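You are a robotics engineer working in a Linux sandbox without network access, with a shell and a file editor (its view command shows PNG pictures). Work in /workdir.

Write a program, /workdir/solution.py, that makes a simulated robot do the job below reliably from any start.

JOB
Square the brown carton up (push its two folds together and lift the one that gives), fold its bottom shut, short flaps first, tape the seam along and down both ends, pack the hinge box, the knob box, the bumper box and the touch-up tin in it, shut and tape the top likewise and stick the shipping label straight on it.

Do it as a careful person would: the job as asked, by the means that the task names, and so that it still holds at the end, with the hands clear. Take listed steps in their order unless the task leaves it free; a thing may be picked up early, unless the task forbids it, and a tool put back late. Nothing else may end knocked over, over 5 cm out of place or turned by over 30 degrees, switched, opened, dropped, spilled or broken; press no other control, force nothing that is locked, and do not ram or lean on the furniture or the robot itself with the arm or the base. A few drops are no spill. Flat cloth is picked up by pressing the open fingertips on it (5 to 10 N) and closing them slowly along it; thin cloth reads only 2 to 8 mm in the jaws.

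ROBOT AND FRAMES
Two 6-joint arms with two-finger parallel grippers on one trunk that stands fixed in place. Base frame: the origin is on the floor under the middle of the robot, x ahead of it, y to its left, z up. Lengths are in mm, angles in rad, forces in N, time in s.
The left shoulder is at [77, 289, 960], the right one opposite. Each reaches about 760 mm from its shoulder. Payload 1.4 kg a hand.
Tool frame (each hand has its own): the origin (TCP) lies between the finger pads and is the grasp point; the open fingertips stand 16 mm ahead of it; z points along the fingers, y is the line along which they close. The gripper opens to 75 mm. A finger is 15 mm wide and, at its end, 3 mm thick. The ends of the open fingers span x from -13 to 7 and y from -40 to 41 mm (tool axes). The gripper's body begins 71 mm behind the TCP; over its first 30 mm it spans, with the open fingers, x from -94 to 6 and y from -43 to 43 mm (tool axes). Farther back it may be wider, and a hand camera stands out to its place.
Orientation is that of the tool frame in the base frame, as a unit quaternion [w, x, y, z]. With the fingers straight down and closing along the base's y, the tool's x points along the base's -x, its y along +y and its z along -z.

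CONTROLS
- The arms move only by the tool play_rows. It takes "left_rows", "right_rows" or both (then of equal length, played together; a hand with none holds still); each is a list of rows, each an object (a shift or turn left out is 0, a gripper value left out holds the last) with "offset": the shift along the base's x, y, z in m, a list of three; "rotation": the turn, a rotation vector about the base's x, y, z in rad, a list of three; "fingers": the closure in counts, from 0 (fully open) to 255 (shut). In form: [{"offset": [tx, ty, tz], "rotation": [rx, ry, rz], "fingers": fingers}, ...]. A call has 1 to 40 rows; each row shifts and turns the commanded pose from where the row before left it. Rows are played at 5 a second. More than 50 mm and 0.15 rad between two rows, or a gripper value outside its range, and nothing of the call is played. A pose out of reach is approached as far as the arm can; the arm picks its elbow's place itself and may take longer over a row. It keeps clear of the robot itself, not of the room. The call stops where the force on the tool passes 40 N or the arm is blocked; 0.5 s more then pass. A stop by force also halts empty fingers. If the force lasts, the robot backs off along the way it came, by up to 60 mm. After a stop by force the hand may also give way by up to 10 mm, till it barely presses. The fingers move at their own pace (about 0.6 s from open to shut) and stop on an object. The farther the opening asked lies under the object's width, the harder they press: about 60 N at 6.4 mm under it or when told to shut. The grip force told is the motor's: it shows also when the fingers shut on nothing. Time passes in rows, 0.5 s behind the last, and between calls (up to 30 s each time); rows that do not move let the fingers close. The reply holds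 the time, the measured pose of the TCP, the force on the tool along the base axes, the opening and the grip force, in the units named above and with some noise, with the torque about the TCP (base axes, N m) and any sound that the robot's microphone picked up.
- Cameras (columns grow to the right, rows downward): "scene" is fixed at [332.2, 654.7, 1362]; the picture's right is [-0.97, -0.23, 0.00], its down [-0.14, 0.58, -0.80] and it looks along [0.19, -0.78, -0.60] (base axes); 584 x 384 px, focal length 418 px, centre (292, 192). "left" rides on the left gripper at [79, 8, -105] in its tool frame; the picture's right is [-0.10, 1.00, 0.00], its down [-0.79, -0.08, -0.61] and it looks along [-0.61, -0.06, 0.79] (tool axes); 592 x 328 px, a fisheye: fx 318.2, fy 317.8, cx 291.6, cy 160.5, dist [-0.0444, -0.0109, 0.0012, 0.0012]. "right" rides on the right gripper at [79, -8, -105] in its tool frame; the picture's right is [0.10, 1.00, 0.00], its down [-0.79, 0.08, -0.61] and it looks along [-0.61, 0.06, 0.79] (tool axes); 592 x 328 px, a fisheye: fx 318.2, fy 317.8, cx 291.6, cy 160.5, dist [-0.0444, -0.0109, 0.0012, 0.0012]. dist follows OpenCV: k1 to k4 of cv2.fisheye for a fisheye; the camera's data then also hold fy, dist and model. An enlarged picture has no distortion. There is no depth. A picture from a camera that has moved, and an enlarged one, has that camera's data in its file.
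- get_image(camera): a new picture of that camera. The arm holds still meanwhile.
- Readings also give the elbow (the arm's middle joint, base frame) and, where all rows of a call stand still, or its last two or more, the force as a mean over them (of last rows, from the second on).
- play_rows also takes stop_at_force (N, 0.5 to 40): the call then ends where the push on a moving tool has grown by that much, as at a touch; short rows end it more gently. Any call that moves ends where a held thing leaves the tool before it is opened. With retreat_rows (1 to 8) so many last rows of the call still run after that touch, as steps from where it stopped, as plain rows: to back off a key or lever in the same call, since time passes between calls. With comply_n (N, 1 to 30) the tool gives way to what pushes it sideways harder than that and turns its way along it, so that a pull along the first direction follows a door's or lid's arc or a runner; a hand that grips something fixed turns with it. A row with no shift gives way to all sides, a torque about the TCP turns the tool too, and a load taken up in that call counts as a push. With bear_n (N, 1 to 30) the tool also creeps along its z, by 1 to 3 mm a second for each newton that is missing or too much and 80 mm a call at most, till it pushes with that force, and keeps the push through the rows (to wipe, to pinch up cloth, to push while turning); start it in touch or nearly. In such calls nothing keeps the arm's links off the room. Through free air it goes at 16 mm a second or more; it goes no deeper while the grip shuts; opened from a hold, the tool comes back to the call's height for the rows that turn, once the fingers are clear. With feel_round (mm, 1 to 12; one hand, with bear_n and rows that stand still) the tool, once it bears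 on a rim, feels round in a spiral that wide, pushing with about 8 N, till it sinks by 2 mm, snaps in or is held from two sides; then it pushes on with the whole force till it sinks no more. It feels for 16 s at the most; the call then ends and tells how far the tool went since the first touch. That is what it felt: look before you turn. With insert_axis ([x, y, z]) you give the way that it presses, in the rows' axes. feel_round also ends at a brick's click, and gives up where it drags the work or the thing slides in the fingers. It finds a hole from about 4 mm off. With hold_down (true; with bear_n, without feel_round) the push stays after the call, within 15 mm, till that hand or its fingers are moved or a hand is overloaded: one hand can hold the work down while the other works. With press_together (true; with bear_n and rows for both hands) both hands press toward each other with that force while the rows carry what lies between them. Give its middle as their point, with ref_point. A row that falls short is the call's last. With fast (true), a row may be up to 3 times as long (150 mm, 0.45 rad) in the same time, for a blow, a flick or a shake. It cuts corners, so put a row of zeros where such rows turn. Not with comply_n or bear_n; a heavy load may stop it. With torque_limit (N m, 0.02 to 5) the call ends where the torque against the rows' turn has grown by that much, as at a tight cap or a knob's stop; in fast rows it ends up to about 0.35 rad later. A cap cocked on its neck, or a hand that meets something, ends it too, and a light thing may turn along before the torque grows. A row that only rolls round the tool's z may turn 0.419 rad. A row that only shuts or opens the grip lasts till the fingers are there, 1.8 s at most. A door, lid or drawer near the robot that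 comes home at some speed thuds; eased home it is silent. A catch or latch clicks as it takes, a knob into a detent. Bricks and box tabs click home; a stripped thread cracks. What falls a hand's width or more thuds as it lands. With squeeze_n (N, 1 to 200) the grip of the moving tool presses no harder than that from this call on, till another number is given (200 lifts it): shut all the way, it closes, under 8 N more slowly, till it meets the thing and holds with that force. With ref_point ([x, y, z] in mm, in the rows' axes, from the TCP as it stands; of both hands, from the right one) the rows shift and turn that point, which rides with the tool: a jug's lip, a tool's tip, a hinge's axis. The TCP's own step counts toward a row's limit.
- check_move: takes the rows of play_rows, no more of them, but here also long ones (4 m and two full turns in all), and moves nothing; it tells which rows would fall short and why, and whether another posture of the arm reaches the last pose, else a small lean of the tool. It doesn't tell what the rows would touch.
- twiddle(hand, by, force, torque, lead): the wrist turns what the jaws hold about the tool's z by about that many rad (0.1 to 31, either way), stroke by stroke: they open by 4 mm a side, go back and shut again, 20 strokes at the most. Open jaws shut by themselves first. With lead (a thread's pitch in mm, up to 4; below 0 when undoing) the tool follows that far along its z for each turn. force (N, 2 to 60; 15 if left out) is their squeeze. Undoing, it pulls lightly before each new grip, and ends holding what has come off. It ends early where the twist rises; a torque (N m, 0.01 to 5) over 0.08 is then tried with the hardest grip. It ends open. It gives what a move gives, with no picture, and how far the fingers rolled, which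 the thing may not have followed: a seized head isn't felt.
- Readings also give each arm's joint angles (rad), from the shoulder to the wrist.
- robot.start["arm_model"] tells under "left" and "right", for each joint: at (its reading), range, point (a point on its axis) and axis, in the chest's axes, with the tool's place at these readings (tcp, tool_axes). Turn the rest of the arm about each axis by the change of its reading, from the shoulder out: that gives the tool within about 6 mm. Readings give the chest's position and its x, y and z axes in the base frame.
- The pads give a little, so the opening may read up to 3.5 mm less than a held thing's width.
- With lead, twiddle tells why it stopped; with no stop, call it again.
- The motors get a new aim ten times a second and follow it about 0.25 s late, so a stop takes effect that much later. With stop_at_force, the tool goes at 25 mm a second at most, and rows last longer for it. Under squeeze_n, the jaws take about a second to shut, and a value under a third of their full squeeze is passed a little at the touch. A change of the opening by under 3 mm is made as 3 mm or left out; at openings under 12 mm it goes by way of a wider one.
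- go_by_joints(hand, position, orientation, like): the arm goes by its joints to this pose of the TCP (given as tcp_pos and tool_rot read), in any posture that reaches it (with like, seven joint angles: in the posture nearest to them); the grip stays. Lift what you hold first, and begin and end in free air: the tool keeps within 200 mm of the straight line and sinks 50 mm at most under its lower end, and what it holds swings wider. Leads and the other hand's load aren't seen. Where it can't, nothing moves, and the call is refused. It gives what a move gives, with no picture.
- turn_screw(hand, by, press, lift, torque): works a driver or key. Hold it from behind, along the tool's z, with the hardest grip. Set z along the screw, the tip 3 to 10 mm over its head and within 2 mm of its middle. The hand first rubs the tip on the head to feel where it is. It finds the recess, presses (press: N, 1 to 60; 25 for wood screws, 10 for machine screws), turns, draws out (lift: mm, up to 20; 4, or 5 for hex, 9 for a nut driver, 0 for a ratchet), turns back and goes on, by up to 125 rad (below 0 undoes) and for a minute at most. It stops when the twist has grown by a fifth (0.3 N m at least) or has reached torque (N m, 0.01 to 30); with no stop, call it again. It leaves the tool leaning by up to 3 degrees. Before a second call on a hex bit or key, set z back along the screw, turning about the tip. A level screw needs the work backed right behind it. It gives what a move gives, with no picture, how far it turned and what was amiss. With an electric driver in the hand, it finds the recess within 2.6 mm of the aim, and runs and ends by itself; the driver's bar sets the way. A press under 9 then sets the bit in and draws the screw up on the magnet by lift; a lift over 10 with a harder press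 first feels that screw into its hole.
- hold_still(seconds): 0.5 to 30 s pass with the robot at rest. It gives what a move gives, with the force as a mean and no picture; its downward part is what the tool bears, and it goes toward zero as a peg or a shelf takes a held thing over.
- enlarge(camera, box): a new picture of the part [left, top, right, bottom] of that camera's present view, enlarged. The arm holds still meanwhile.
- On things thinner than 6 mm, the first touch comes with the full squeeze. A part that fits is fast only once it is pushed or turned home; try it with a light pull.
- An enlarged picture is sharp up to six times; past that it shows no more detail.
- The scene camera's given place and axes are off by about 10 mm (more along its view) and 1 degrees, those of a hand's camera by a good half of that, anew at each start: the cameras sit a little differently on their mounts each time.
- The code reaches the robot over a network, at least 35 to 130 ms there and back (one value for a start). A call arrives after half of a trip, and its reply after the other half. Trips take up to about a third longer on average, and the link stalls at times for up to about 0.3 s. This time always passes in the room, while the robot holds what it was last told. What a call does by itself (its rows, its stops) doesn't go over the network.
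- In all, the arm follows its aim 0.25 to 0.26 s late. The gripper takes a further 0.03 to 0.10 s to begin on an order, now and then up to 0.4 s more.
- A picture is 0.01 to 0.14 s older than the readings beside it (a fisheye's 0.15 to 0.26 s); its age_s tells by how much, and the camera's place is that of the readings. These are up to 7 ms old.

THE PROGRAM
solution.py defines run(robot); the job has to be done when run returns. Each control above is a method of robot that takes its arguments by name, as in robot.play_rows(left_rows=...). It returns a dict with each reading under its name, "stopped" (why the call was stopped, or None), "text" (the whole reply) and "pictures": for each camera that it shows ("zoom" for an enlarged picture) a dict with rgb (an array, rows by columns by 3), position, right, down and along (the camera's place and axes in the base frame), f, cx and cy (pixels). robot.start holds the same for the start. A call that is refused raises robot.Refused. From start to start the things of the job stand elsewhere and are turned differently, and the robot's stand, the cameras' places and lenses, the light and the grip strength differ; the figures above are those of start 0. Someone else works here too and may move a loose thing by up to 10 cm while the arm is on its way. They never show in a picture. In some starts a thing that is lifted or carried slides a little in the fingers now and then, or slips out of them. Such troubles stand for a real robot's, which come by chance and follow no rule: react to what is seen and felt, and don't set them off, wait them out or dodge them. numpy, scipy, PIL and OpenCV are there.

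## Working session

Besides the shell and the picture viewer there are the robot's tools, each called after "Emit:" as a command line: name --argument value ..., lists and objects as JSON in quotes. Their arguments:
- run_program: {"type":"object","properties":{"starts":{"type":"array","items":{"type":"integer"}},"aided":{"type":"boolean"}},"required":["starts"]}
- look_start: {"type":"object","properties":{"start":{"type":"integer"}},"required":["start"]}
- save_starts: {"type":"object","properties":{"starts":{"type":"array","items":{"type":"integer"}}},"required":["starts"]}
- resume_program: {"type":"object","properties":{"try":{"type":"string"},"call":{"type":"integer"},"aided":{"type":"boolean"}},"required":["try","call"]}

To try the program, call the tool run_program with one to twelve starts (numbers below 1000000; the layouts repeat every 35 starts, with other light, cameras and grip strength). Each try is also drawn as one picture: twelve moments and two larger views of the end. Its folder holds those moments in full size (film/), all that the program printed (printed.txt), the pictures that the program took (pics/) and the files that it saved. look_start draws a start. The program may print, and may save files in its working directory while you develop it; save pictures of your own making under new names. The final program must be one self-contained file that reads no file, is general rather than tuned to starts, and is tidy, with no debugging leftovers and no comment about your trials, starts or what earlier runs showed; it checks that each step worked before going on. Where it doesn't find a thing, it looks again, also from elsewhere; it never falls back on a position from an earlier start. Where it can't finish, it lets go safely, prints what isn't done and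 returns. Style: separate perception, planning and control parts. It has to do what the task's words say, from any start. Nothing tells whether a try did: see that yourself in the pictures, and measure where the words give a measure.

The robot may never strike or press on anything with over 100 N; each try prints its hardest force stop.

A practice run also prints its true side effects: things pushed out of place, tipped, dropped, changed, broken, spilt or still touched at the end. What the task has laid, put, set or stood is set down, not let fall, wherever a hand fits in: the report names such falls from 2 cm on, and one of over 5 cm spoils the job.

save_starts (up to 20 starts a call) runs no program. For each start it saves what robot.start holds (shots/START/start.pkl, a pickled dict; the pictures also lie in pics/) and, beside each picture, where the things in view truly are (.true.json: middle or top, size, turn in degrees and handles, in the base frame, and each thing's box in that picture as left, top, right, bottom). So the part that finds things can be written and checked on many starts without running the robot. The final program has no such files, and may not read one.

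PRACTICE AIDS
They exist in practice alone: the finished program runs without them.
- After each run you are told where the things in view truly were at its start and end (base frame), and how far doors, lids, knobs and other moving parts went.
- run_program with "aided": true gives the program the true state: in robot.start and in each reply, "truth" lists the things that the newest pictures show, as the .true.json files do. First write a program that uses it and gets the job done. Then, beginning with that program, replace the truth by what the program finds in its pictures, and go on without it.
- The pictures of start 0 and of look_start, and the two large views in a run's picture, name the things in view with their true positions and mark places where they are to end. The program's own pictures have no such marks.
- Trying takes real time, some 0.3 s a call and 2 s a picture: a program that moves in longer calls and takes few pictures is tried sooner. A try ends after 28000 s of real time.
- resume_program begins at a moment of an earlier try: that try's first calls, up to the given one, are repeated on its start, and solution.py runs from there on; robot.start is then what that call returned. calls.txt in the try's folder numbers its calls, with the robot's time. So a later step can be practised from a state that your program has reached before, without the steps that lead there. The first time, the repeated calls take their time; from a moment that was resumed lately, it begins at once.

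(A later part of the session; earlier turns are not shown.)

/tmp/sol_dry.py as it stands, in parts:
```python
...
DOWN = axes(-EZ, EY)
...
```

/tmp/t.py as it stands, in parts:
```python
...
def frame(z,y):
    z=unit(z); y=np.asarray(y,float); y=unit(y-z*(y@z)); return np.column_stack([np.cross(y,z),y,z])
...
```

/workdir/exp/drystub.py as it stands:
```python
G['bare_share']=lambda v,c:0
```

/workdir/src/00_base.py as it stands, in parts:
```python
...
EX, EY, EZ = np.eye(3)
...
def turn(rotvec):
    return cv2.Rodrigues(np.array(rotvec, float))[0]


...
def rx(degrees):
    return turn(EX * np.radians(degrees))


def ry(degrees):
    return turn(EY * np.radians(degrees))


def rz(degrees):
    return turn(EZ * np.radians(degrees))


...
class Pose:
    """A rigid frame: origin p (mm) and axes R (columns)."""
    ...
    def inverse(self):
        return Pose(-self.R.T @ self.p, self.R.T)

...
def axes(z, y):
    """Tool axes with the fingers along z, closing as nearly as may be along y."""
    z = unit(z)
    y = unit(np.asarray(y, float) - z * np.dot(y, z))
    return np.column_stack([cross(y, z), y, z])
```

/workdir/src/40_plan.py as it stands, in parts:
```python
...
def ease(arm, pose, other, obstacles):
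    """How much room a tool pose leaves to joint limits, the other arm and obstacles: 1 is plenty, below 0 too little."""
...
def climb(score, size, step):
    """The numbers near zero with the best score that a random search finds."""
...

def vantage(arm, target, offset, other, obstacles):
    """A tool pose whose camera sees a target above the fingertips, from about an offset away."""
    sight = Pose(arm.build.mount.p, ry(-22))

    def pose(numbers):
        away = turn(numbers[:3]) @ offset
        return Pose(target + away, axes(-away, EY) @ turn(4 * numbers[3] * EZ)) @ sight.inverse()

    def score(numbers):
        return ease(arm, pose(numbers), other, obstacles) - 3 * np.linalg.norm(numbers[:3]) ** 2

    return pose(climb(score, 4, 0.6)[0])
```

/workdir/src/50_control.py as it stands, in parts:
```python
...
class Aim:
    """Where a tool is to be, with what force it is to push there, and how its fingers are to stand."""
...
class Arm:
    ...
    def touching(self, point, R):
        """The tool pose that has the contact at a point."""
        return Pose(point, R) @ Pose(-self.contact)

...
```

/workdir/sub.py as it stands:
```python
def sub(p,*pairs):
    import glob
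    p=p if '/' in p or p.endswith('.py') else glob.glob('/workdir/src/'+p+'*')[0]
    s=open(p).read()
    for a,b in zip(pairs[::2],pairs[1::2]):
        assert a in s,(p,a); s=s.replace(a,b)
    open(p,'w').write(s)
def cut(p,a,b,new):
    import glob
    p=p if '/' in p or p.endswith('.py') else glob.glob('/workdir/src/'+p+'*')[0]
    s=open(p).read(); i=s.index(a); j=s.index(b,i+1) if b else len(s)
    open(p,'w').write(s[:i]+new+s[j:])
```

```bash
cd /workdir; cat src/62_square.py src/63_carry.py src/65_flaps.py src/80_main.py
```

```text
def pointing(hand, point):
    """Tool axes that lean away from the shoulder, the more the farther off a point is."""
    x, y, _ = point - SHOULDER * (1, -SIDE[hand], 1)
    return rz(np.degrees(np.arctan2(y, x))) @ ry(-np.interp(np.hypot(x, y), (400, 700), (10, 62))) @ DOWN


def slide_flat_carton(job):
    """Draw the flat carton to where it is opened, with a fingertip of each hand pressed on it."""
    hands, goal = job.hands, lying_carton(*job.places["flat"], -90).pose
    for _ in range(5):
        if max(np.divide(job.carton.pose.gap(goal), (16, 0.1))) < 1:
            return
        route = flat_route(job)
        across = route[2].pose.R.T @ EY
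        paths = {}
        for hand, side in SIDE.items():
            hands[hand].prepare((3, 0, TIP), 0)
            points = [carton.pose(105 * side * across) + 5 * EZ for carton in route]
            paths[hand] = [hands[hand].touching(point, pointing(hand, point)) for point in points]
        paths = job.leaned(paths, route)
        job.close_in(**{hand: path[0].shifted(30 * EZ) for hand, path in paths.items()})
        hands.move(60, **{hand: [path[0]] + [Aim(pose, -5 * EZ) for pose in path] for hand, path in paths.items()})
        hands.move(60, **{hand: [path[-1], path[-1].shifted(35 * EZ)] for hand, path in paths.items()})
        job.carton, job.possible = route[-1], route[:1]
        find_carton(job)
    raise Failure("the flat carton does not slide into place")


class Folds:
    """Aims for the left hand at the fold that stays down and for the right hand at the one that rises."""

    def __init__(self, job):
        self.hands, self.yaw = job.hands, job.carton.pose.yaw - 180
        self.start = job.carton.panels[NEAR][0].p[:2]
        self.slide = rz(self.yaw)[:2, 0] * (self.start[1] - job.places["turn"][1] + 10)
        job.hands.left.prepare((-1, -3, TIP), 0)
        job.hands.right.prepare((-1, 10, TIP), 14)

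    def place(self, angle):
        """The lower wall's x, y and yaw; it is slid toward the right hand while the carton opens."""
        return *self.start + self.slide * np.interp(angle, (55, 105), (0, 1)), self.yaw

    def aim(self, hand, angle, point, tilt, force):
        frame = standing(*self.place(angle), TABLE + CARD) @ Pose(R=rz(90))
        return Aim(frame @ self.hands[hand].touching(point, rx(tilt) @ DOWN), frame.R @ force)

    def staying(self, angle, push=0, press=0, aside=0, up=0):
        tilt = np.interp(angle, (30, 60, 108), (25, 28, 52))
        height = 6 * sind(tilt) - CARD + up + np.interp(angle, (35, 55), (0, 10))
        return self.aim("left", angle, (0, LENGTH / 2 + aside, height), -tilt, (0, -push, -press))

    def rising(self, angle, push=0, press=0, aside=0, up=0):
        point = vec(0, -LENGTH / 2 - WIDTH * cosd(angle) - aside, WIDTH * sind(angle) + up)
        force = push * unit(LENGTH / 2 * EY - point) - press * EZ
        return self.aim("right", angle, point, np.interp(angle, (10, 90), (30, 12)), force)

    def open(self, *angles):
        pushes = np.interp(angles, (12, 35), (11, 4))
        presses = np.interp(angles, (30, 45), (3, 0))
        self.hands.move(70, left=list(map(self.staying, angles, 0.8 * pushes, presses)),
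                        right=list(map(self.rising, angles, pushes)))

    @property
    def angle(self):
        """How far the carton is open, judged by the distance between the fingertips."""
        chord = np.linalg.norm(self.hands.left.point - self.hands.right.point)
        return np.degrees(np.arccos(min((chord ** 2 - LENGTH ** 2 - WIDTH ** 2) / (2 * LENGTH * WIDTH), 1)))


def break_folds(hands, folds):
    """Lift one fold of the flat carton a little, and push till the walls give."""
    staying, rising = folds.staying, folds.rising
    hands.move(40, rest=2, left=staying(FLAT, press=2, aside=8), right=rising(FLAT, press=2, aside=8))
    hands.move(30, rest=2, left=staying(FLAT, 2, 2), right=rising(FLAT, 2, 1.5))
    hands.move(30, rest=2, left=staying(FLAT, 6, 4), right=rising(FLAT, 7, 1))
    for push in (7, 10, 13, 15):
        hands.move(40, rest=2, left=staying(7, 0.8 * push, 4), right=rising(7, push))
        log("  POP", push, folds.angle, hands.left.point - hands.right.point)
        probe()
    for angles in ((12,), (18,), (25, 35)):
        folds.open(*angles)
        log("  POP", angles, folds.angle, hands.left.point - hands.right.point)
        probe()
    if folds.angle < 22:
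        hands.move(50, left=staying(FLAT, 3, 3), right=rising(FLAT, 3))
        raise Failure("the carton's folds do not give")


def open_carton(job):
    """Push the carton's two folds together, lift the one that gives, and press it over so that it stays square."""
    hands, folds, start = job.hands, Folds(job), job.carton.corner
    staying, rising = folds.staying, folds.rising
    job.close_in(left=staying(start, aside=8, up=60).pose, right=rising(start, aside=8, up=60).pose)
    hands.move(100, left=staying(start, aside=8, up=12), right=rising(start, aside=8, up=12))
    hands.settle(*SIDE)
    job.possible = [lying_carton(*folds.place(angle), angle) for angle in (30, 60, 90)]
    if start < 10:
        break_folds(hands, folds)
    else:
        folds.open(start)
    for angles in ((35, 45, 55, 65), (75, 85, 95), (102, 108)):
        folds.open(*np.maximum(angles, start))
        log("  POP", angles, folds.angle, hands.left.point - hands.right.point)
        probe()
    hands.move(60, right=rising(110, 1, 6.5))
    hands.move(100, left=[staying(108, aside=50, up=40), staying(108, aside=120, up=160)])
    hands.move(60, right=[rising(angle, 1, 4.5) for angle in (120, 130, 138, 146)])
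    hands.wait(7)
    probe()
    hands.move(80, right=[rising(135, 0, 3), rising(120, 0, 2), rising(105, 0, 1), rising(92), rising(90, aside=40, up=20)])
    job.possible = [job.carton, lying_carton(*folds.place(146), 60), lying_carton(*folds.place(146), 30)]
    job.carton = lying_carton(*folds.place(146), 90)
    find_carton(job)


def square_up(job):
    if job.carton.corner < 10:
        slide_flat_carton(job)
    if job.carton.corner < 83:
        open_carton(job)
    if job.carton.corner < 83:
        raise Failure("the carton does not stay square")


def carry(job, paths, cartons, axis, force):
    """Clamp the carton along one of its axes between both hands' fingertips and take it through some places."""
    hands = job.hands
    aims = {hand: [Aim(pose, -SIDE[hand] * force * carton.pose.R @ axis) for pose, carton in zip(path, cartons)]
            for hand, path in paths.items()}

    def off(aim, gap):
        return aim.pose.shifted(-gap * unit(aim.force))

    job.close_in(**{hand: off(path[0], 28) for hand, path in aims.items()})
    job.possible = [cartons[-1].righted()]
    hands.move(60, **{hand: off(path[0], 10) for hand, path in aims.items()})
    hands.settle(*SIDE, within=3)
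    hands.move(40, **{hand: [path[0].pose, path[0]] for hand, path in aims.items()})
    hands.move(100, **{hand: path[1:-1] for hand, path in aims.items()})
    hands.move(45, **{hand: [path[-1]] * 3 + [path[-1].pose, off(path[-1], 30)] for hand, path in aims.items()})
    job.carton, job.possible = cartons[-1].righted(), cartons[:1]
    find_carton(job)


def tumble(job, grip, tilt, height):
    """Roll the carton forward by a quarter turn; grip is the way from its middle to where its ends are held."""
    start = Pose(job.carton.pose.p, rz(wrap(job.carton.pose.yaw - 90, 180)))
    end = Pose((*job.places["turn"], height), ry(90))
    frames = [start]
    for share in (0, 0.25, 0.5, 0.75, 1):
        frame = start.blend(end, share)
        frame.p[2] = TABLE + 22 + (start.p[2] - TABLE) * cosd(90 * share) + (height - TABLE) * sind(90 * share)
        frames.append(frame)
    frames.append(end)
    cartons = [job.carton.moved(frame @ start.inverse() @ job.carton.pose) for frame in frames]

    def paths(numbers):
        spin, *tilts = vec(24, tilt, tilt) + np.degrees(numbers)
        return {hand: [frame @ job.hands[hand].touching(grip + side * END * EY,
                                                        ry(spin) @ rz(side * lean) @ rx(-90 * side) @ DOWN)
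                       for frame in frames] for (hand, side), lean in zip(SIDE.items(), tilts)}

    for hand in SIDE:
        job.hands[hand].prepare((4, 0, TIP), 45)
    carry(job, job.tuned(paths, cartons, 3), cartons, EX * np.sign(job.carton.pose.R[1, 0]), 6)


def shift_carton(job, place, yaw):
    """Slide the standing carton to a place and a yaw, by its ends or, when it points far ahead, by its sides."""
    start = job.carton.pose
    lag = len(job.packed) * (0.016 * (yaw - start.yaw) + 0.4 * np.sign(yaw - start.yaw))
    end = standing(*place, yaw + lag, start.p[2])
    cartons = [job.carton.moved(start.blend(end, share).shifted(lift * EZ))
               for share, lift in ((0, 0), (0.02, 4), (0.33, 4), (0.67, 4), (0.95, 4), (1, 0))]
    by_ends = min(start.yaw, yaw) > 40

    def grip(hand, pose):
        side = SIDE[hand]
        if by_ends:
            return pose((side * (END + 2), 0, 25)), rz(0.7 * (pose.yaw - 90)) @ rx(-27 * side) @ ry(-10 - 10 * side)
        return pose((0, side * (FLANK + 2), 25)), pose.R @ rx(-27 * side) @ ry(19 * side - 19)

    paths = {}
    for hand in SIDE:
        job.hands[hand].prepare((3, 0, TIP), 0)
        grips = [grip(hand, carton.pose) for carton in cartons]
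        paths[hand] = [job.hands[hand].touching(point, R @ DOWN) for point, R in grips]
    carry(job, job.leaned(paths, cartons), cartons, EX if by_ends else EY, 4 + 0.5 * len(job.packed))


def roll_over(job, grip, tilt, height):
    """Roll the carton over so that its middle comes to a height."""
    if abs(job.carton.pose.p[2] - height) > 15:
        tumble(job, vec(*grip), tilt, height)
    if abs(job.carton.pose.p[2] - height) > 15:
        raise Failure("the carton has not rolled over")


def turn_to(job, place, yaw, slack=1.0):
    """See to it that the standing carton is at one of the places to work at, at a yaw."""
    for _ in range(5):
        pose = job.carton.pose
        log("  AT", pose.p[:2] - job.places[place], round(pose.yaw - yaw, 1))
        if np.linalg.norm(pose.p[:2] - job.places[place]) < 13 * slack and abs(pose.yaw - yaw) < 4 * slack:
            return
        regrip = (pose.yaw - 42) * (yaw - 42) < 0 and max(pose.yaw, yaw) > 60
        shift_carton(job, job.places[place], 50 if regrip else yaw)
        slack *= 1.15
    raise Failure("the carton does not slide into place")


def fold_pair(job, flaps, angles, radius, along, leans, torque):
    """Fold two facing upper flaps with closed fingertips, and hold them till their creases have set.

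    Each hand has its flap and the tool's axes, in the carton's frame, at some of the angles.
    """
    hands, carton = job.hands, job.carton
    cartons = [carton.folded({flap: max(angle, carton.upper[flap]) for flap in flaps.values()}) for angle in angles]
    paths, pushes = {}, {}
    for hand, flap in flaps.items():
        keys = leans[hand]
        turns = Slerp(list(keys), Rotation.from_matrix(list(keys.values())))(np.clip(angles, min(keys), max(keys)))
        points, ways = zip(*[carton.folded({flap: angle}).on_flap(flap, radius, SIDE[hand] * along) for angle in angles])
        paths[hand] = [hands[hand].touching(point, carton.pose.R @ R @ DOWN) for point, R in zip(points, turns.as_matrix())]
        pushes[hand] = [way * 1000 * torque / radius * np.clip((angle - carton.upper[flap]) / 20, 0, 1)
                        for way, angle in zip(ways, angles)]
    paths = job.leaned(paths, cartons)
    job.close_in(**{hand: path[0] for hand, path in paths.items()})
    job.possible = [carton.folded(dict.fromkeys(flaps.values(), 0.6 * angles[-1]))]
    hands.settle(*SIDE, within=3)
    hands.move(90, **{hand: list(map(Aim, path, pushes[hand])) for hand, path in paths.items()})
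    hands.wait(8)
    reached = {flap: carton.flap_angle(flap, hands[hand].point) for hand, flap in flaps.items()}
    log("  FOLD", reached)
    free = np.searchsorted(angles, 0.3 * min(reached.values()))
    hands.move(110, **{hand: path[free:][::-1] for hand, path in paths.items()})
    job.carton, job.possible = carton.folded({flap: 0.6 * angle for flap, angle in reached.items()}), []
    job.possible = [job.carton.folded({flap: carton.upper[flap] + 10}) for flap in flaps.values()]
    find_carton(job)


def fold_short_flaps(job):
    """Press the short flaps so far in that they stay level."""
    leans = {}
    for hand, side in SIDE.items():
        job.hands[hand].prepare((-1, 0, TIP), 0)
        leans[hand] = {angle: rz(-90) @ rx(-side * tilt) @ ry(pitch)
                       for angle, tilt, pitch in ((0, 55, -15), (90, 20, 0), (135, 2, 8))}
    angles = [-20, 0, 20, 45, 70, 95, 120, 140, 157]
    fold_pair(job, {"left": LEFT, "right": RIGHT}, angles, 54, 33, leans, 0.2)


def crease_long_flaps(job):
    """Lay the long flaps down on the short ones; they spring back to stand half shut."""
    for hand in SIDE:
        job.hands[hand].prepare((3, 0, TIP), 0)
    leans = {"left": {0: rx(-50), 90: rx(-35)}, "right": {0: rx(30) @ ry(-38), 90: rx(25) @ ry(-25)}}
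    fold_pair(job, {"left": NEAR, "right": FAR}, [-15, 0, 15, 30, 50, 70, 92], 68, 0, leans, 0.48)


def fold_flaps(job, place, yaw):
    """Fold the upper flaps, the short ones first; for those the carton stands at a place and a yaw."""
    if min(job.carton.upper[[LEFT, RIGHT]]) < 84:
        turn_to(job, place, yaw, 2)
        fold_short_flaps(job)
    if min(job.carton.upper[[LEFT, RIGHT]]) < 84:
        raise Failure("a short flap does not stay down")
    if min(job.carton.upper[[NEAR, FAR]]) < 40:
        turn_to(job, "tape", 45, 1.5)
        crease_long_flaps(job)
    if min(job.carton.upper[[NEAR, FAR]]) < 40:
        raise Failure("a long flap does not fold")


# The stages of the job; each step is a function and what it takes besides the job.
STAGES = {
    "making room on the table": [(survey,), (clear_table,), (park_gun,)],
    "squaring the carton up": [(square_up,), (roll_over, (0, 0, 25), 24, ON_FLAPS)],
    "folding the bottom shut": [(fold_flaps, "turn", 90)],
    "taping the bottom": [(tape_seam,)],
    "packing the goods": [(Job.rest, "left"), (gather_goods,), (turn_to, "turn", 90), (roll_over, (0, 0, 0), 35, ON_WALL),
                          (roll_over, (-22, 0, 25), 30, ON_BOTTOM), (pack_good, "knob box", -27, FLOOR, -59),
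                          (pack_good, "bumper box", 22, FLOOR - 2, 66), (pack_good, "hinge box", 3, FLOOR),
                          (pack_good, "touch-up tin", 4, FLOOR + 45), (find_carton,)],
    "folding the top shut": [(fold_flaps, "pack", PACK_YAW)],
    "taping the top": [(tape_seam,)],
    "putting the tape gun back": [(return_gun,)],
    "sticking the label on": [(stick_label,), (Job.rest, "left", "right")],
}
ATTEMPTS = 4


def let_go(job):
    """Take the hands clear, and put back what they hold."""
    for hand, arm in job.hands.arms.items():
        name, pose, grip = job.borrowed.get(hand, (None,) * 3)
        if arm.held and arm.width < 10 and name != "label":
            fallen = arm.pose @ grip.inverse()
            job.things[name] = standing(*fallen.p[:2], fallen.yaw, pose.p[2])
            arm.release()
        job.hands.back_off(hand, job.boxes())
    for hand in ("right", "left"):
        name, pose, grip = job.borrowed[hand] if job.hands[hand].held else (None,) * 3
        if name == "tape gun":
            lay_gun(job, pose, grip)
        elif name in GOODS:
            lay_good(job, name, pose, grip)
        job.rest(hand)


def attempt(job, step, *details):
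    """Do a step; when it fails, let go, look at the carton anew and try again. Tells whether it was done."""
    for count in range(ATTEMPTS):
        try:
            if count:
                let_go(job)
            if count and job.carton:
                find_carton(job)
            step(job, *details)
            return True
        except (Failure, job.robot.Refused) as trouble:
            log("FAIL", trouble, traceback.format_exc().count("File"), [f.name for f in traceback.extract_tb(trouble.__traceback__)][1:5])
            print(f"Trouble: {trouble}.")
    return False


def run(robot):
    job = Job(robot)
    for index, steps in enumerate(STAGES.values()):
        if not all(attempt(job, *step) for step in steps):
            with contextlib.suppress(Failure, robot.Refused):
                let_go(job)
                if job.gun_home and job.gun_home.gap(job.things["tape gun"])[1] > 0.2:
                    return_gun(job)
            print("Not done:", ", ".join(list(STAGES)[index:]) + ".")
            return
    print("The carton is packed, taped and labelled.")
```

```bash
cd /workdir; cat src/70_gun.py src/75_goods.py src/78_label.py
```

```text
GUN_WEIGHT = 4.0
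ROLLER_PUSH, ROLLER_PRESS, HOLDER_PRESS = 6.3, 8.0, 14.0


def take_gun(job, grip):
    """Grip the lying gun's handle with the left hand."""
    hands, arm = job.hands, job.hands.left
    arm.prepare((0, 0, 0), 65)
    gun = approach(job, "left", "tape gun", grip @ OVER_GUN)
    hands.move(100, left=gun @ grip)
    hands.settle("left")
    hands.grip(left=0)
    if abs(arm.width - 22) > 5:
        hands.grip(left=arm.opening)
        raise Failure("the tape gun's handle was missed")
    arm.hold(grip.inverse(), gun_spheres(), GUN_WEIGHT)
    job.borrowed["left"] = "tape gun", job.things.pop("tape gun"), grip
    return gun


def lay_gun(job, gun, grip):
    """Set the held gun down at a place and leave it."""
    hands, arm, tool = job.hands, job.hands.left, gun @ grip
    arm.contact = vec(0, 0, 0)
    if arm.aim.pose.gap(tool)[0] > 30:
        job.travel("left", tool @ OVER_GUN)
        hands.move(100, left=tool.shifted(20 * EZ))
    hands.settle("left", within=3)
    hands.move(50, rest=1, left=[tool, Aim(tool, -GUN_WEIGHT * EZ)])
    arm.release()
    arm.aim, job.things["tape gun"] = Aim(tool), gun
    hands.grip(left=60)
    hands.move(left=tool @ OVER_GUN)


def swing_gun(job, goal):
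    """Move the lying gun to a place near by, just above the table."""
    grip = gun_grip(job, [job.things["tape gun"], goal])
    if grip is None:
        raise Failure("the tape gun is out of reach")
    gun = take_gun(job, grip)
    job.gun_home = job.gun_home or gun
    job.hands.move(110, left=[(gun.blend(goal, share) @ grip).shifted(18 * EZ) for share in np.linspace(0, 1, 5)])
    lay_gun(job, goal, grip)
    approach(job, "left", "tape gun", grip @ OVER_GUN)


def park_gun(job):
    swing_gun(job, gun_park(job))


def return_gun(job):
    swing_gun(job, job.gun_home)


class Seam:
    """Aims for the gun's roller and for the hand that holds the flaps, along the carton's upper seam."""

    WALL, TOP = END + ROLLER_RADIUS, ROLLER_RADIUS

    def __init__(self, job):
        self.hands, self.top = job.hands, job.carton.pose @ Pose(LID * EZ)
        self.slid = 0.0
        job.hands.left.contact = BACKWARD_GRIP.inverse()(ROLLER)
        job.hands.right.prepare((6, 0, TIP), 75)

    def roller(self, along, up, slope, push=0, press=0):
        """The roller's middle at a place, with the handle rising ahead of it at a slope (degrees)."""
        gun = self.top @ Pose((along + self.slid, 0, up), ry(-slope) @ rz(180) @ rx(90)) @ Pose(-ROLLER)
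        return Aim(gun @ BACKWARD_GRIP, self.top.R @ (push, 0, -press))

    def holder(self, place, heading, lean, push, press):
        return Aim(self.top @ self.hands.right.touching(place, rz(heading) @ ry(-lean) @ DOWN),
                   self.top.R @ (push, 0, -press))

    def astride(self, up=0, push=0, press=0, heading=69, aside=0):
        """One fingertip on each long flap, ahead of the roller."""
        return self.holder((45, aside, up), heading, 62, push, press)

    def beside(self, up=0, push=0, press=0, aside=-63):
        """Both fingertips on one long flap, out of the roller's way."""
        return self.holder((self.slid - 20, aside, up), 72, 52, push, press)

    def roll(self, *aims, speed=50, **holder):
        """Take the roller through aims, and tell how far along and up it has got."""
        self.hands.move(speed, rest=1, left=list(aims), **holder)
        place = self.top.inverse()(self.hands.left.point) - self.slid * EX
        log("  R", self.top.inverse()(aims[-1].pose(self.hands.left.contact)) - self.slid * EX, place, self.top.R.T @ self.hands.left.push, [round(a.command.gap(a.reading)[0]) for a in self.hands.arms.values()])
        return place[::2]

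    def steer(self, places, slope, push=0, press=0):
        """Take the roller to places in turn, leading it on by what it lacks; tells where it has got to."""
        lead, free = np.zeros(2), (push == 0, press == 0)
        for place in places:
            for _ in range(4):
                reached = self.roll(self.roller(*place + lead, slope, push, press))
                lack = (place - reached) * free
                lead += 0.7 * lack
                if np.abs(lack).max() < (4 if place is places[-1] else 10):
                    break
        if np.abs(lack).max() > 10:
            raise Failure("the tape gun's roller is stuck")
        return reached


def hold_flaps_shut(job, seam):
    hands = job.hands
    job.close_in(right=seam.astride(78, heading=45).pose)
    hands.settle("right", within=2.5)
    hands.move(50, rest=2, right=[seam.astride(48, heading=45), seam.astride(15, press=9, heading=56),
                                  seam.astride(press=HOLDER_PRESS)])
    log("  HOLD", seam.top.inverse()(hands.right.point))
    job.possible = [job.carton, job.carton.folded({NEAR: 90}), job.carton.folded({FAR: 90})]
    job.carton = job.carton.folded({NEAR: 90, FAR: 90})
    if abs(seam.top.inverse()(hands.right.point)[2]) > 9:
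        raise Failure("the long flaps do not lie flat")


def start_tape(job, seam):
    """Roll the tape up the near end and on to both long flaps."""
    wall, top, roller = -seam.WALL, seam.TOP, seam.roller
    job.travel("left", roller(wall - 28, -40, 92).pose)
    seam.roll(roller(wall - 7, -43, 90))
    job.hands.settle("left", within=2.5)
    seam.roll(roller(wall, -43, 90, push=ROLLER_PUSH), speed=30, right=seam.astride(push=-3, press=HOLDER_PRESS))
    along, up = seam.steer([(wall, -25), (wall, -9)], 90, push=ROLLER_PUSH)
    seam.slid = along - wall
    seam.roll(roller(wall, up, 90, push=1), right=seam.astride(press=HOLDER_PRESS))
    seam.steer([(wall + 2, top + 3)], 90)
    seam.roll(roller(-116, top + 3, 90))
    seam.steer([(-112, top)], 90, press=2)
    seam.roll(roller(-112, top, 90, press=ROLLER_PRESS))
    seam.steer([(-55 - max(seam.slid - 6, 0), top)], 88, press=ROLLER_PRESS)


def finish_tape(job, seam):
    """Move the holding hand aside, roll on along the seam and down the far end, and cut the tape."""
    wall, top, roller = seam.WALL + 2, seam.TOP, seam.roller
    seam.roll(Aim(job.hands.left.aim.pose, -10 * EZ), speed=80,
              right=[seam.astride(), seam.astride(15), seam.astride(15, aside=-80), seam.beside(15, aside=-80),
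                     seam.beside(15), seam.beside(), seam.beside(press=HOLDER_PRESS)])
    seam.roll(roller(30, top, 62, press=ROLLER_PRESS))
    along, _ = seam.steer([(88, top), (111, top)], 42, press=ROLLER_PRESS - 0.5)
    seam.roll(roller(along, top, 42, press=2), roller(wall - 4, top, 42, press=1.5), roller(wall + 2, -3, 42))
    _, up = seam.steer([(wall, -10)], 42, push=-2)
    seam.roll(roller(wall, up, 42, push=-ROLLER_PUSH), right=seam.beside(push=4, press=HOLDER_PRESS))
    _, up = seam.steer([(wall, -28), (wall, -42)], 42, push=-ROLLER_PUSH)
    seam.roll(roller(wall, up, 42, push=-2), right=seam.beside(push=1, press=HOLDER_PRESS))
    seam.roll(roller(wall, -72, 42, push=-2))
    seam.roll(roller(wall, -72, 52, push=-2), roller(wall + 6, -72, 62, push=-5), right=seam.beside(push=3, press=HOLDER_PRESS))
    seam.roll(roller(wall + 6, -72, 62), roller(wall + 42, -61, 62), right=seam.beside(press=HOLDER_PRESS))
    job.hands.move(80, right=[seam.beside(), seam.beside(35, aside=-80)])


def tape_seam(job):
    turn_to(job, "tape", TAPE_YAW)
    job.rest("right")
    gun = take_gun(job, BACKWARD_GRIP)
    job.hands.move(100, left=(gun @ BACKWARD_GRIP).shifted(110 * EZ))
    seam = Seam(job)
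    hold_flaps_shut(job, seam)
    start_tape(job, seam)
    finish_tape(job, seam)
    job.carton = job.carton.moved(job.carton.pose @ Pose(seam.slid * EX))
    job.rest("right")
    lay_gun(job, gun, BACKWARD_GRIP)
    if not find_carton(job):
        raise Failure("the tape does not hold the flaps shut")
    job.carton = job.carton.folded(dict.fromkeys(range(4), 90))


GOOD_WEIGHT = 1.0


def take_good(job, name, grip, hold):
    """Grip a good and lift it a little."""
    hands, arm = job.hands, job.hands.right
    size, back = GOODS[name], Pose(-52 * EZ)
    arm.prepare((0, 0, TIP), min(75, size[1] + 20))
    pose = approach(job, "right", name, grip @ back)
    hands.move(70, right=pose @ grip @ Pose(-28 * EZ))
    hands.settle("right", within=2)
    hands.move(50, right=pose @ grip)
    hands.settle("right")
    if arm.pose.gap(arm.aim.pose)[0] < 8:
        hands.grip(35, right=0)
    if abs(arm.width - size[1] + 1.5) > 4:
        hands.grip(right=arm.opening)
        hands.move(80, right=[arm.pose, arm.pose @ back])
        search(job, "right", name)
        raise Failure(f"the {name} was missed")
    job.borrowed["right"] = name, job.things.pop(name), hold
    arm.hold(hold.inverse(), box_spheres(size), GOOD_WEIGHT)
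    hands.move(80, right=(pose @ grip).shifted(30 * EZ))


def leave_good(job, name, tool, spare):
    """Set the held good down from just above its place and open the fingers by some mm."""
    hands, arm = job.hands, job.hands.right
    hands.move(80, right=tool.shifted(12 * EZ))
    hands.settle("right")
    hands.move(35, right=[tool, Aim(tool, -(GOOD_WEIGHT + 0.5) * EZ)])
    if arm.pose.p[2] - tool.p[2] > 8:
        raise Failure(f"something is in the way of the {name}")
    arm.release()
    arm.aim = Aim(tool)
    arm.opening = GOODS[name][1] + spare
    hands.grip(right=arm.opening)


def lay_good(job, name, spot, hold):
    """Set the held good down on the table and leave it."""
    job.travel("right", (spot @ hold).shifted(30 * EZ))
    leave_good(job, name, spot @ hold, 16)
    job.hands.move(90, right=spot @ hold @ Pose(-52 * EZ))
    job.things[name] = spot


def relocate_good(job, name, grip, hold, spot):
    take_good(job, name, grip, hold)
    lay_good(job, name, spot, hold)
    job.things[name] = refine([job.look("right")], LOOKS[name], spot)[0] or search(job, "right", name)


def drag_good(job, name, opening, touch, goal):
    """Draw a good over the table with the fingertips pressed on its top."""
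    hands = job.hands
    hands.right.prepare((5, 0, TIP), opening)
    pose = approach(job, "right", name, (touch @ Pose(-25 * EZ)).shifted(18 * EZ))
    hands.move(60, right=(pose @ touch).shifted(10 * EZ))
    hands.settle("right", within=2.5)
    hands.move(45, rest=1, right=[pose @ touch] + [Aim(pose.blend(goal, share) @ touch, -4 * EZ) for share in (0, 0, 0.5, 1)])
    hands.move(60, right=[(goal @ touch).shifted(15 * EZ), (goal @ touch @ Pose(-25 * EZ)).shifted(22 * EZ)])
    job.things[name] = goal
    search(job, "right", name)


def gather_goods(job, names=GOODS):
    """Bring the goods out of the carton's way and within easy reach."""
    for _ in range(14):
        move = next_move(job, names)
        if move is None:
            return
        name, method, plan = move
        log("  MOVE", name, method.__name__, job.things[name].p, round(job.things[name].yaw), plan[2].p, round(plan[2].yaw))
        (relocate_good if method is GoodsPlanner.relocation else drag_good)(job, name, *plan)
        log("  GOT", job.things[name].p, round(job.things[name].yaw))
    raise Failure("the goods do not stay where they are put")


def clear_table(job):
    """Move those goods that stand where the carton is to go."""
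    gather_goods(job, [name for name in GOODS if GoodsPlanner(job, name).gap(job.things[name], job.reserved) <= 0])


def inside(job, across, height, along=0):
    """The right tool's pose in or above the open carton; it leans so that the wrist passes the flaps."""
    carton = job.carton.pose
    point = np.r_[carton((along, across, 0))[:2], height]
    high = turn(cross(unit((point - SHOULDER) * (1, 1, 0)), EZ) * np.interp(height, (850, 980), (0, 0.27)))
    low = np.interp(height, (768, 782), (1, 0)) * np.degrees((40 - across) / (HAND + TIP))
    return at_tip(point, high @ carton.R @ rx(-low) @ rz(180) @ DOWN)


def pack_good(job, name, across, support, nudge=0):
    """Set a good down in the carton, and push it on toward a long wall."""
    hands, size = job.hands, GOODS[name]
    turn_to(job, "pack", PACK_YAW, 1.5)
    job.rest("left")
    gather_goods(job, [name])
    planner = GoodsPlanner(job, name)
    grips = next(planner.grips(planner.pose, planner.now), None)
    if grips is None:
        raise Failure(f"there is no room to grip the {name}")
    take_good(job, name, *grips)
    seat, rim = support + size[2] - BITE, ON_BOTTOM + WALL / 2 + FLAP
    entry = np.clip(across, -15, 15)
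    job.travel("right", inside(job, entry, rim + 22 + size[2] - BITE))
    hands.move(110, right=[inside(job, entry, height) for height in (910, 860)])
    hands.settle("right", within=2)
    hands.move(80, right=inside(job, across, max(seat + 20, 815)))
    leave_good(job, name, inside(job, across, seat), 7)
    above = seat + BITE + 12
    hands.move(70, right=inside(job, across, above))
    if nudge:
        side, low = np.sign(nudge), max(seat, 763)
        behind = across - side * (size[1] / 2 + 15)
        hands.move(70, right=[Aim(inside(job, behind, above), fingers=0)] * 2 + [inside(job, behind, low)])
        hands.settle("right", within=2.5)
        hands.move(40, rest=1, right=inside(job, nudge - side * (size[1] / 2 + 4.5), low))
        hands.move(70, right=inside(job, 12 * side, low + 15))
    hands.move(140, right=[inside(job, 0, height) for height in (850, 910, rim + 30)])
    job.packed[name] = Pose((0, nudge or across, support + size[2] / 2 - ON_BOTTOM))
    pose, share = refine([job.look_at("right", job.carton.pose.p, (0, -20, 330))], LOOKS[name], job.carton.pose @ job.packed[name])
    log("  IN", name, pose and ((job.carton.pose.inverse() @ pose).p, round(pose.yaw - job.carton.pose.yaw, 1)), share)


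PINCH = Pose((-47, 0, 0), ry(22) @ rx(90) @ ry(-90) @ DOWN) @ Pose((0, 0, -8))
LABEL_PLACE = Pose((0, -44, LID + CARD))


def take_label(job):
    """Pinch the label's free end and draw it off its feeder; gives the tool's pose in the flat label's frame."""
    hands, arm = job.hands, job.hands.right
    arm.prepare((0, 0, 8), 30)
    label, goal = job.things["label"], job.carton.pose @ LABEL_PLACE

    def paths(numbers):
        pinch = Pose(PINCH(arm.contact), turn(numbers[0] * EZ) @ PINCH.R) @ Pose(-arm.contact)
        return {"right": [label @ pinch, label @ pinch.shifted((-28, 0, 0)), label @ pinch.shifted((-75, 0, 40)),
                          goal @ pinch.shifted((10, 0, 30)), goal @ pinch.shifted((-60, 0, 30))]}

    pinch = label.inverse() @ job.tuned(paths, [job.carton] * 5, 1)["right"][0]
    label = approach(job, "right", "label", pinch.shifted((-50, 0, 45)))
    hands.move(80, right=label @ pinch.shifted((-28, 0, 0)))
    hands.settle("right")
    hands.move(50, right=label @ pinch)
    hands.settle("right")
    hands.grip(right=0)
    hands.move(30, rest=2, right=label @ pinch.shifted((-28, 0, 5)))
    hands.move(40, right=label @ pinch.shifted((-80, 0, 45)))
    hands.move(80, right=label @ pinch.shifted((-80, 0, 150)))
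    arm.hold(pinch.inverse(), np.array([(-10, 0, -35, 55)]), 0)
    job.borrowed["right"] = "label", label, pinch
    job.look("right")
    return pinch


def stick_label(job):
    """Lay the label along the shut top, hanging end first, and press it on."""
    hands = job.hands
    job.rest("left")
    pinch, goal = take_label(job), job.carton.pose @ LABEL_PLACE
    hands.left.prepare((3, 0, TIP), 0)

    def held(along, up):
        return goal @ pinch.shifted((along, 0, up - CARD))

    def finger(along, up=0, press=0):
        return Aim(goal @ hands.left.touching((along, 0, up - CARD), rz(-70) @ ry(-30) @ DOWN), -press * EZ)

    job.travel("right", held(26, 130))
    hands.settle("right")
    hands.move(40, rest=2, right=[held(26, 62), held(11, 40), held(2, 16), held(0, 9)])
    hands.right.release()
    job.travel("left", finger(30, 30).pose)
    hands.move(40, rest=2, left=[finger(30), finger(30, press=8)])
    hands.grip(right=10)
    hands.move(40, right=held(-33, 16))
    hands.move(right=held(-73, 60))
    job.rest("right")
    for last, along in ((30, -5), (-5, -42)):
        hands.move(50, rest=2, left=[finger(last), finger(last, 14), finger(along, 14), finger(along), finger(along, press=8)])
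    hands.move(60, left=[finger(-42), finger(-42, 40)])
    job.look_at("left", goal.p, (-60, 60, 300))
```

```bash
cd /workdir; python3 - <<'E'
from sub import *
cut('40','def vantage(',None,'''def vantage(arm, target, offset, other, obstacles):
    """A tool pose whose camera sees a target above the fingertips, from about an offset away."""
    sight = Pose(arm.build.mount.p, ry(-22))

    def pose(spin, numbers):
        away = turn(numbers[:3]) @ offset
        return Pose(target + away, axes(-away, EY) @ rz(spin + 90 * numbers[3])) @ sight.inverse()

    def score(spin, numbers):
        return ease(arm, pose(spin, numbers), other, obstacles) - 3 * numbers[:3] @ numbers[:3]

    found = {}
    for spin in sorted(range(-160, 200, 20), key=lambda spin: abs(spin) / 1000 - score(spin, np.zeros(4)))[:5]:
        numbers, most = climb(functools.partial(score, spin), 4, 0.5)
        found[most] = pose(spin, numbers)
        if most > 0.2:
            break
    return found[max(found)]


''')
sub('62','''        return Aim(frame @ self.hands[hand].touching(point, rx(tilt) @ DOWN), frame.R @ force)''','''        reach = np.interp(angle, (35, 90), (0, 1)) * np.interp(self.start[0], (400, 475), (0, 18))
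        return Aim(frame @ self.hands[hand].touching(point, ry(-reach) @ rx(tilt) @ DOWN), frame.R @ force)''')
E
cat src/47_planplaces.py; cat dryall; cat mk; cat release; NODRY=1 ./mk all; time ./dry.py 28 | tail -20
```

```text
# ----------------------------------------------------------------------------
# Planning: places for the carton and the tape gun
# ----------------------------------------------------------------------------

PACK_YAW, TAPE_YAW = 114, 25
FORWARD_GRIPS = [Pose((-68, -16, -3), ry(-lean) @ DOWN) for lean in range(0, 50, 7)]
BACKWARD_GRIP, OVER_GUN = Pose((-55, -16, -3), rz(180) @ DOWN), Pose(-105 * EZ)


def work_places(edge, gun, leaflet):
    """Where the carton is opened, turned, packed and taped, and the room that this takes on the table."""
    least = np.clip(leaflet[0] - 205, 385, 412)
    x, y = max(least, edge + 100), np.clip(gun[1] - 360, -15, 55)
    near = max(least, edge + 75)
    places = {"flat": vec(x, y + 115), "turn": vec(x, y), "tape": vec(max(least + 4, edge + 58), 45),
              "pack": vec(near, min(y, np.interp(near, (412, 450), (25, 0))))}
    reserved = [(Pose((x, y + 30, TABLE)), (296, 430, 300)), (Pose((x + 27, y, TABLE)), (125, 556, 300))]
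    return places, reserved


def gun_grip(job, poses, grips=FORWARD_GRIPS):
    """The first of some grips with which the left hand can take the gun at all of some places, or None."""
    arm, obstacles = copy.copy(job.hands.left), job.surroundings("tape gun") + job.carton.panels
    arm.prepare((0, 0, 0), 65)
    for grip in grips:
        if all(ease(arm, pose @ tool, job.hands.right.spheres, obstacles) > 0.5
               for pose in poses for tool in (grip, grip @ OVER_GUN, grip.shifted(25 * EZ))):
            return grip
    return None


def gun_park(job):
    """A place near the gun's own, out of the carton's way, where its handle can be gripped either way round."""
    home, others, spheres = job.things["tape gun"], job.surroundings("tape gun") + job.carton.panels, gun_spheres()

    def merit(pose):
        room = min(box_gaps(placed(pose, spheres), job.reserved).min(), 40)
        return room - 0.08 * np.linalg.norm(pose.p - home.p) - 0.1 * abs(pose.yaw - home.yaw)

    poses = [standing(x, y, yaw, home.p[2]) for x in np.arange(300, 640, 20) for yaw in range(-90, 1, 10)
             for y in np.arange(job.left_edge - 50, 280, -20)]
    poses = [pose for pose in poses if pose(ROLL)[0] > job.edge + 55 and pose(ROLL)[1] < job.left_edge - 55]
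    for pose in sorted(poses, key=merit, reverse=True):
        if (box_gaps(placed(pose, spheres), others).min() > 12
                and gun_grip(job, [pose], [BACKWARD_GRIP]) and gun_grip(job, [home, pose])):
            return pose
    raise Failure("there is no place to turn the tape gun round")


def flat_route(job):
    """Places through which the flat carton slides to where it is opened, or a part of that way."""
    start, goal = job.carton.pose, lying_carton(*job.places["flat"], -90).pose
    share = 1 / np.ceil(start.gap(goal)[1] / 0.9 + 1e-3)
    size = job.carton.hull[1] - 10
    rim = np.array([(*size * (x, 0, z) / 2, 5) for x in np.linspace(-1, 1, 13) for z in np.linspace(-1, 1, 9)
                    if max(abs(x), abs(z)) == 1])
    others, route = job.surroundings() + FIXTURES[1:], [start]
    for part in np.linspace(0, share, 5)[1:]:
        pose = start.blend(goal, part)

        def room(shift):
            return min(box_gaps(placed(pose.shifted((*shift, 0)), rim), others).min(), 12) / 12 - shift @ shift / 4000

        route.append(pose.shifted((*climb(room, 2, 60)[0] * (part < 1), 0)))
    return [job.carton.moved(pose) for pose in route]


#!/bin/bash
cd /workdir; { cat src/[0-8]*.py; echo "RESUME=None"; cat exp/dev.py exp/all.py; } > /tmp/sol_dry.py
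echo ${@:-$(seq 0 34)} | SOL=/tmp/sol_dry.py xargs -n1 -P${P:-2} nice sh -c './dry.py $0 2>&1 | tail -3 | grep -E "done|Failure|Error" | tr "\n" " " | sed "s/$/\n/"' > /tmp/dryall.txt
#!/bin/bash
# mk expfile [try call]: build a development solution.py
cd /workdir
{ cat src/[0-8]*.py; if [ -n "$2" ]; then echo "RESUME=('$2',$3)"; else echo "RESUME=None"; fi; cat exp/dev.py exp/$1.py; } > solution.py
python3 -m py_compile solution.py && { [ -n "$NODRY" ] || ./dry.py 2>&1 | tail -22; }
#!/usr/bin/env python3
"""Build the final, self-contained solution.py from src."""
import glob,re,py_compile
s=''.join(open(f).read() for f in sorted(glob.glob('/workdir/src/[0-8]*.py')))
s=re.sub(r'(?m)^ +(log|probe)\(.*\n','',s).rstrip()+'\n'
open('/workdir/solution.py','w').write(s); py_compile.compile('/workdir/solution.py',doraise=True)
print(len(s.splitlines()),'lines; longest',max(map(len,s.splitlines())))
28 done 22 rows 3736 calls 478 cpu 51 4 square_up: HITl tape  -9 | 12 roll_over: HITl tape  0.76
real	0m51.165s
user	0m51.037s
sys	0m0.068s
```

```bash
cd /workdir; cat exp/dev.py exp/all.py; free -m; df -h /workdir | tail -1
```

```text
# ---- development harness
import pickle, time, json, os, traceback
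np.set_printoptions(linewidth=250,suppress=True,precision=1)
DRY=False
STEPS=sum(STAGES.values(),[])
class Proxy:
    def __init__(s,robot,n0=0): s._r=robot; s.n=n0; s.start=robot.start; s.Refused=robot.Refused; s.last=robot.start; s.T={}; s._t(robot.start)
    def _t(s,r):
        s.now={t['name'].replace('brown carton ',''):t for t in r.get('truth',[])}; s.T.update(s.now)
    def __getattr__(s,k):
        f=getattr(s._r,k)
        def g(**kw):
            r=f(**kw); s.n+=1; s._t(r)
            if 'time_s' in r: s.last=r
            if r['stopped']: log('  STOP',s.n,r['stopped'],[(a.command.p,r.get(h+'_tcp_pos')) for h,a in _S['job'].hands.arms.items()])
            for l in r['text'].split('\n'):
                if l and k=='play_rows' and not l.startswith(('time_s','left_','right_','chest','left joints','right joints','stops so','stopped')): log('  TEXT',s.n,l)
            if k!='play_rows' and r.get('pictures'): s.pic=r['pictures']
            return r
        return g
_lf=[]; _S={}
def log(*a):
    if not _lf: _lf.append(open('log.txt','w'))
    print(' '.join(map(str,a)).replace('np.float64','').replace('array',''),file=_lf[0],flush=True)
def abbr(n): return ''.join(w[0] for w in n.split()).upper()
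def tline(T):
    c=T.get('brown carton')
    return ' '.join(f"{abbr(n)}={t['now']:.0f}" for n,t in sorted(T.items(),key=lambda x:x[0].split()[::-1]) if 'now' in t)+(f" C={c['centre']} yaw {c['yaw']} tilt {c['tilt']}" if c else '')
def probe(tag=''): log(f"  T#{_S['robot'].n}",tag,tline(_S['robot'].now))
TL=probe
class _P(pickle.Pickler):
    def persistent_id(s,o): return 'robot' if type(o) is Proxy else None
class _U(pickle.Unpickler):
    def persistent_load(s,i): return _S['robot']
    def find_class(s,m,n): return globals()[n] if n in globals() and not m.startswith(('numpy','scipy')) else super().find_class(m,n)
def save(tag=None):
    r=_S['robot']
    if not DRY:
        with open(f'st/{r.n}.pkl','wb') as f: _P(f).dump((_S['job'],r.T))
    if tag: log(f"== {tag} at call {r.n} t{r.last['time_s']} cpu {time.process_time():.0f} real {time.time()-_S['t0']:.0f}")
_play=Hands.play
def play(self,aims,options):
    ok=_play(self,aims,options); r=self.robot
    for h in aims:
        a=self[h]; log(f"#{r.n} t{r.last['time_s']} {h[0]} aim",a.aim.pose(a.contact),'err',a.pose(a.contact)-a.aim.pose(a.contact),np.degrees(turn_vector(a.pose.R@a.aim.pose.R.T)),'P',a.push,'w',a.width,'g',round(a.command.gap(a.reading)[0]))
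    save(); return ok
Hands.play=play
_look=Job.look
def look(self,*a,**k):
    if DRY: return None
    v=_look(self,*a,**k); r=self.robot; p=dict(r.pic[v.camera]); p['rgb']=cv2.imencode('.png',p['rgb'])[1]
    pickle.dump((p,v.camera,v.pose.p,v.pose.R,v.posture,cv2.imencode('.png',v.hidden)[1],r.now),open(f'st/v{r.n:04d}.pkl','wb')); v.n=r.n; save(); return v
Job.look=look
def snap(cam='scene',tag=''):
    robot=_S['robot']; r=robot.get_image(camera=cam)
    cv2.imwrite(f'st/{robot.n:04d}_{cam}_{tag}.jpg',r['pictures'][cam]['rgb'][...,::-1]); return robot.now
def setup(robot):
    import sys,types
    if __name__ not in sys.modules or not hasattr(sys.modules[__name__],'Arm'):
        m=sys.modules.setdefault(__name__,types.ModuleType(__name__)); m.__dict__.update({k:v for k,v in globals().items() if isinstance(v,type)})
    os.makedirs('st',exist_ok=True); _S['t0']=time.time()
    robot=_S['robot']=Proxy(robot,RESUME[1] if RESUME else 0); job=Job(robot); job.step=0
    if RESUME:
        n=RESUME[1]
        while not os.path.exists(f'/workdir/runs/{RESUME[0]}/st/{n}.pkl'): n-=1; assert n>0
        old,T=_U(open(f'/workdir/runs/{RESUME[0]}/st/{n}.pkl','rb')).load(); robot.T={**T,**robot.T}
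        for o,w in [(old,job),(old.hands,job.hands)]+[(old.hands[h],job.hands[h]) for h in SIDE]:
            for k,v in w.__dict__.items(): o.__dict__.setdefault(k,v)
        job=old
    _S['job']=job
    return robot,job
def steps(job,until=99):
    while job.step<min(until,len(STEPS)):
        step,*a=STEPS[job.step]
        if not attempt(job,step,*a): log('GAVE UP'); return
        job.step+=1; probe(); save(f'{job.step} {step.__name__} {a or ""}')
def run(robot):
    robot,job=setup(robot)
    try: main(robot,job,job.hands)
    except Exception: log('ERROR',traceback.format_exc()[-900:]); DRY and print(traceback.format_exc()[-700:])
def main(robot,job,H):
    steps(job)
               total        used        free      shared  buff/cache   available
Mem:            3984         369        3449          13         394        3615
Swap:              0           0           0
/dev/vda        252G  2.7G   79G   4% /
```

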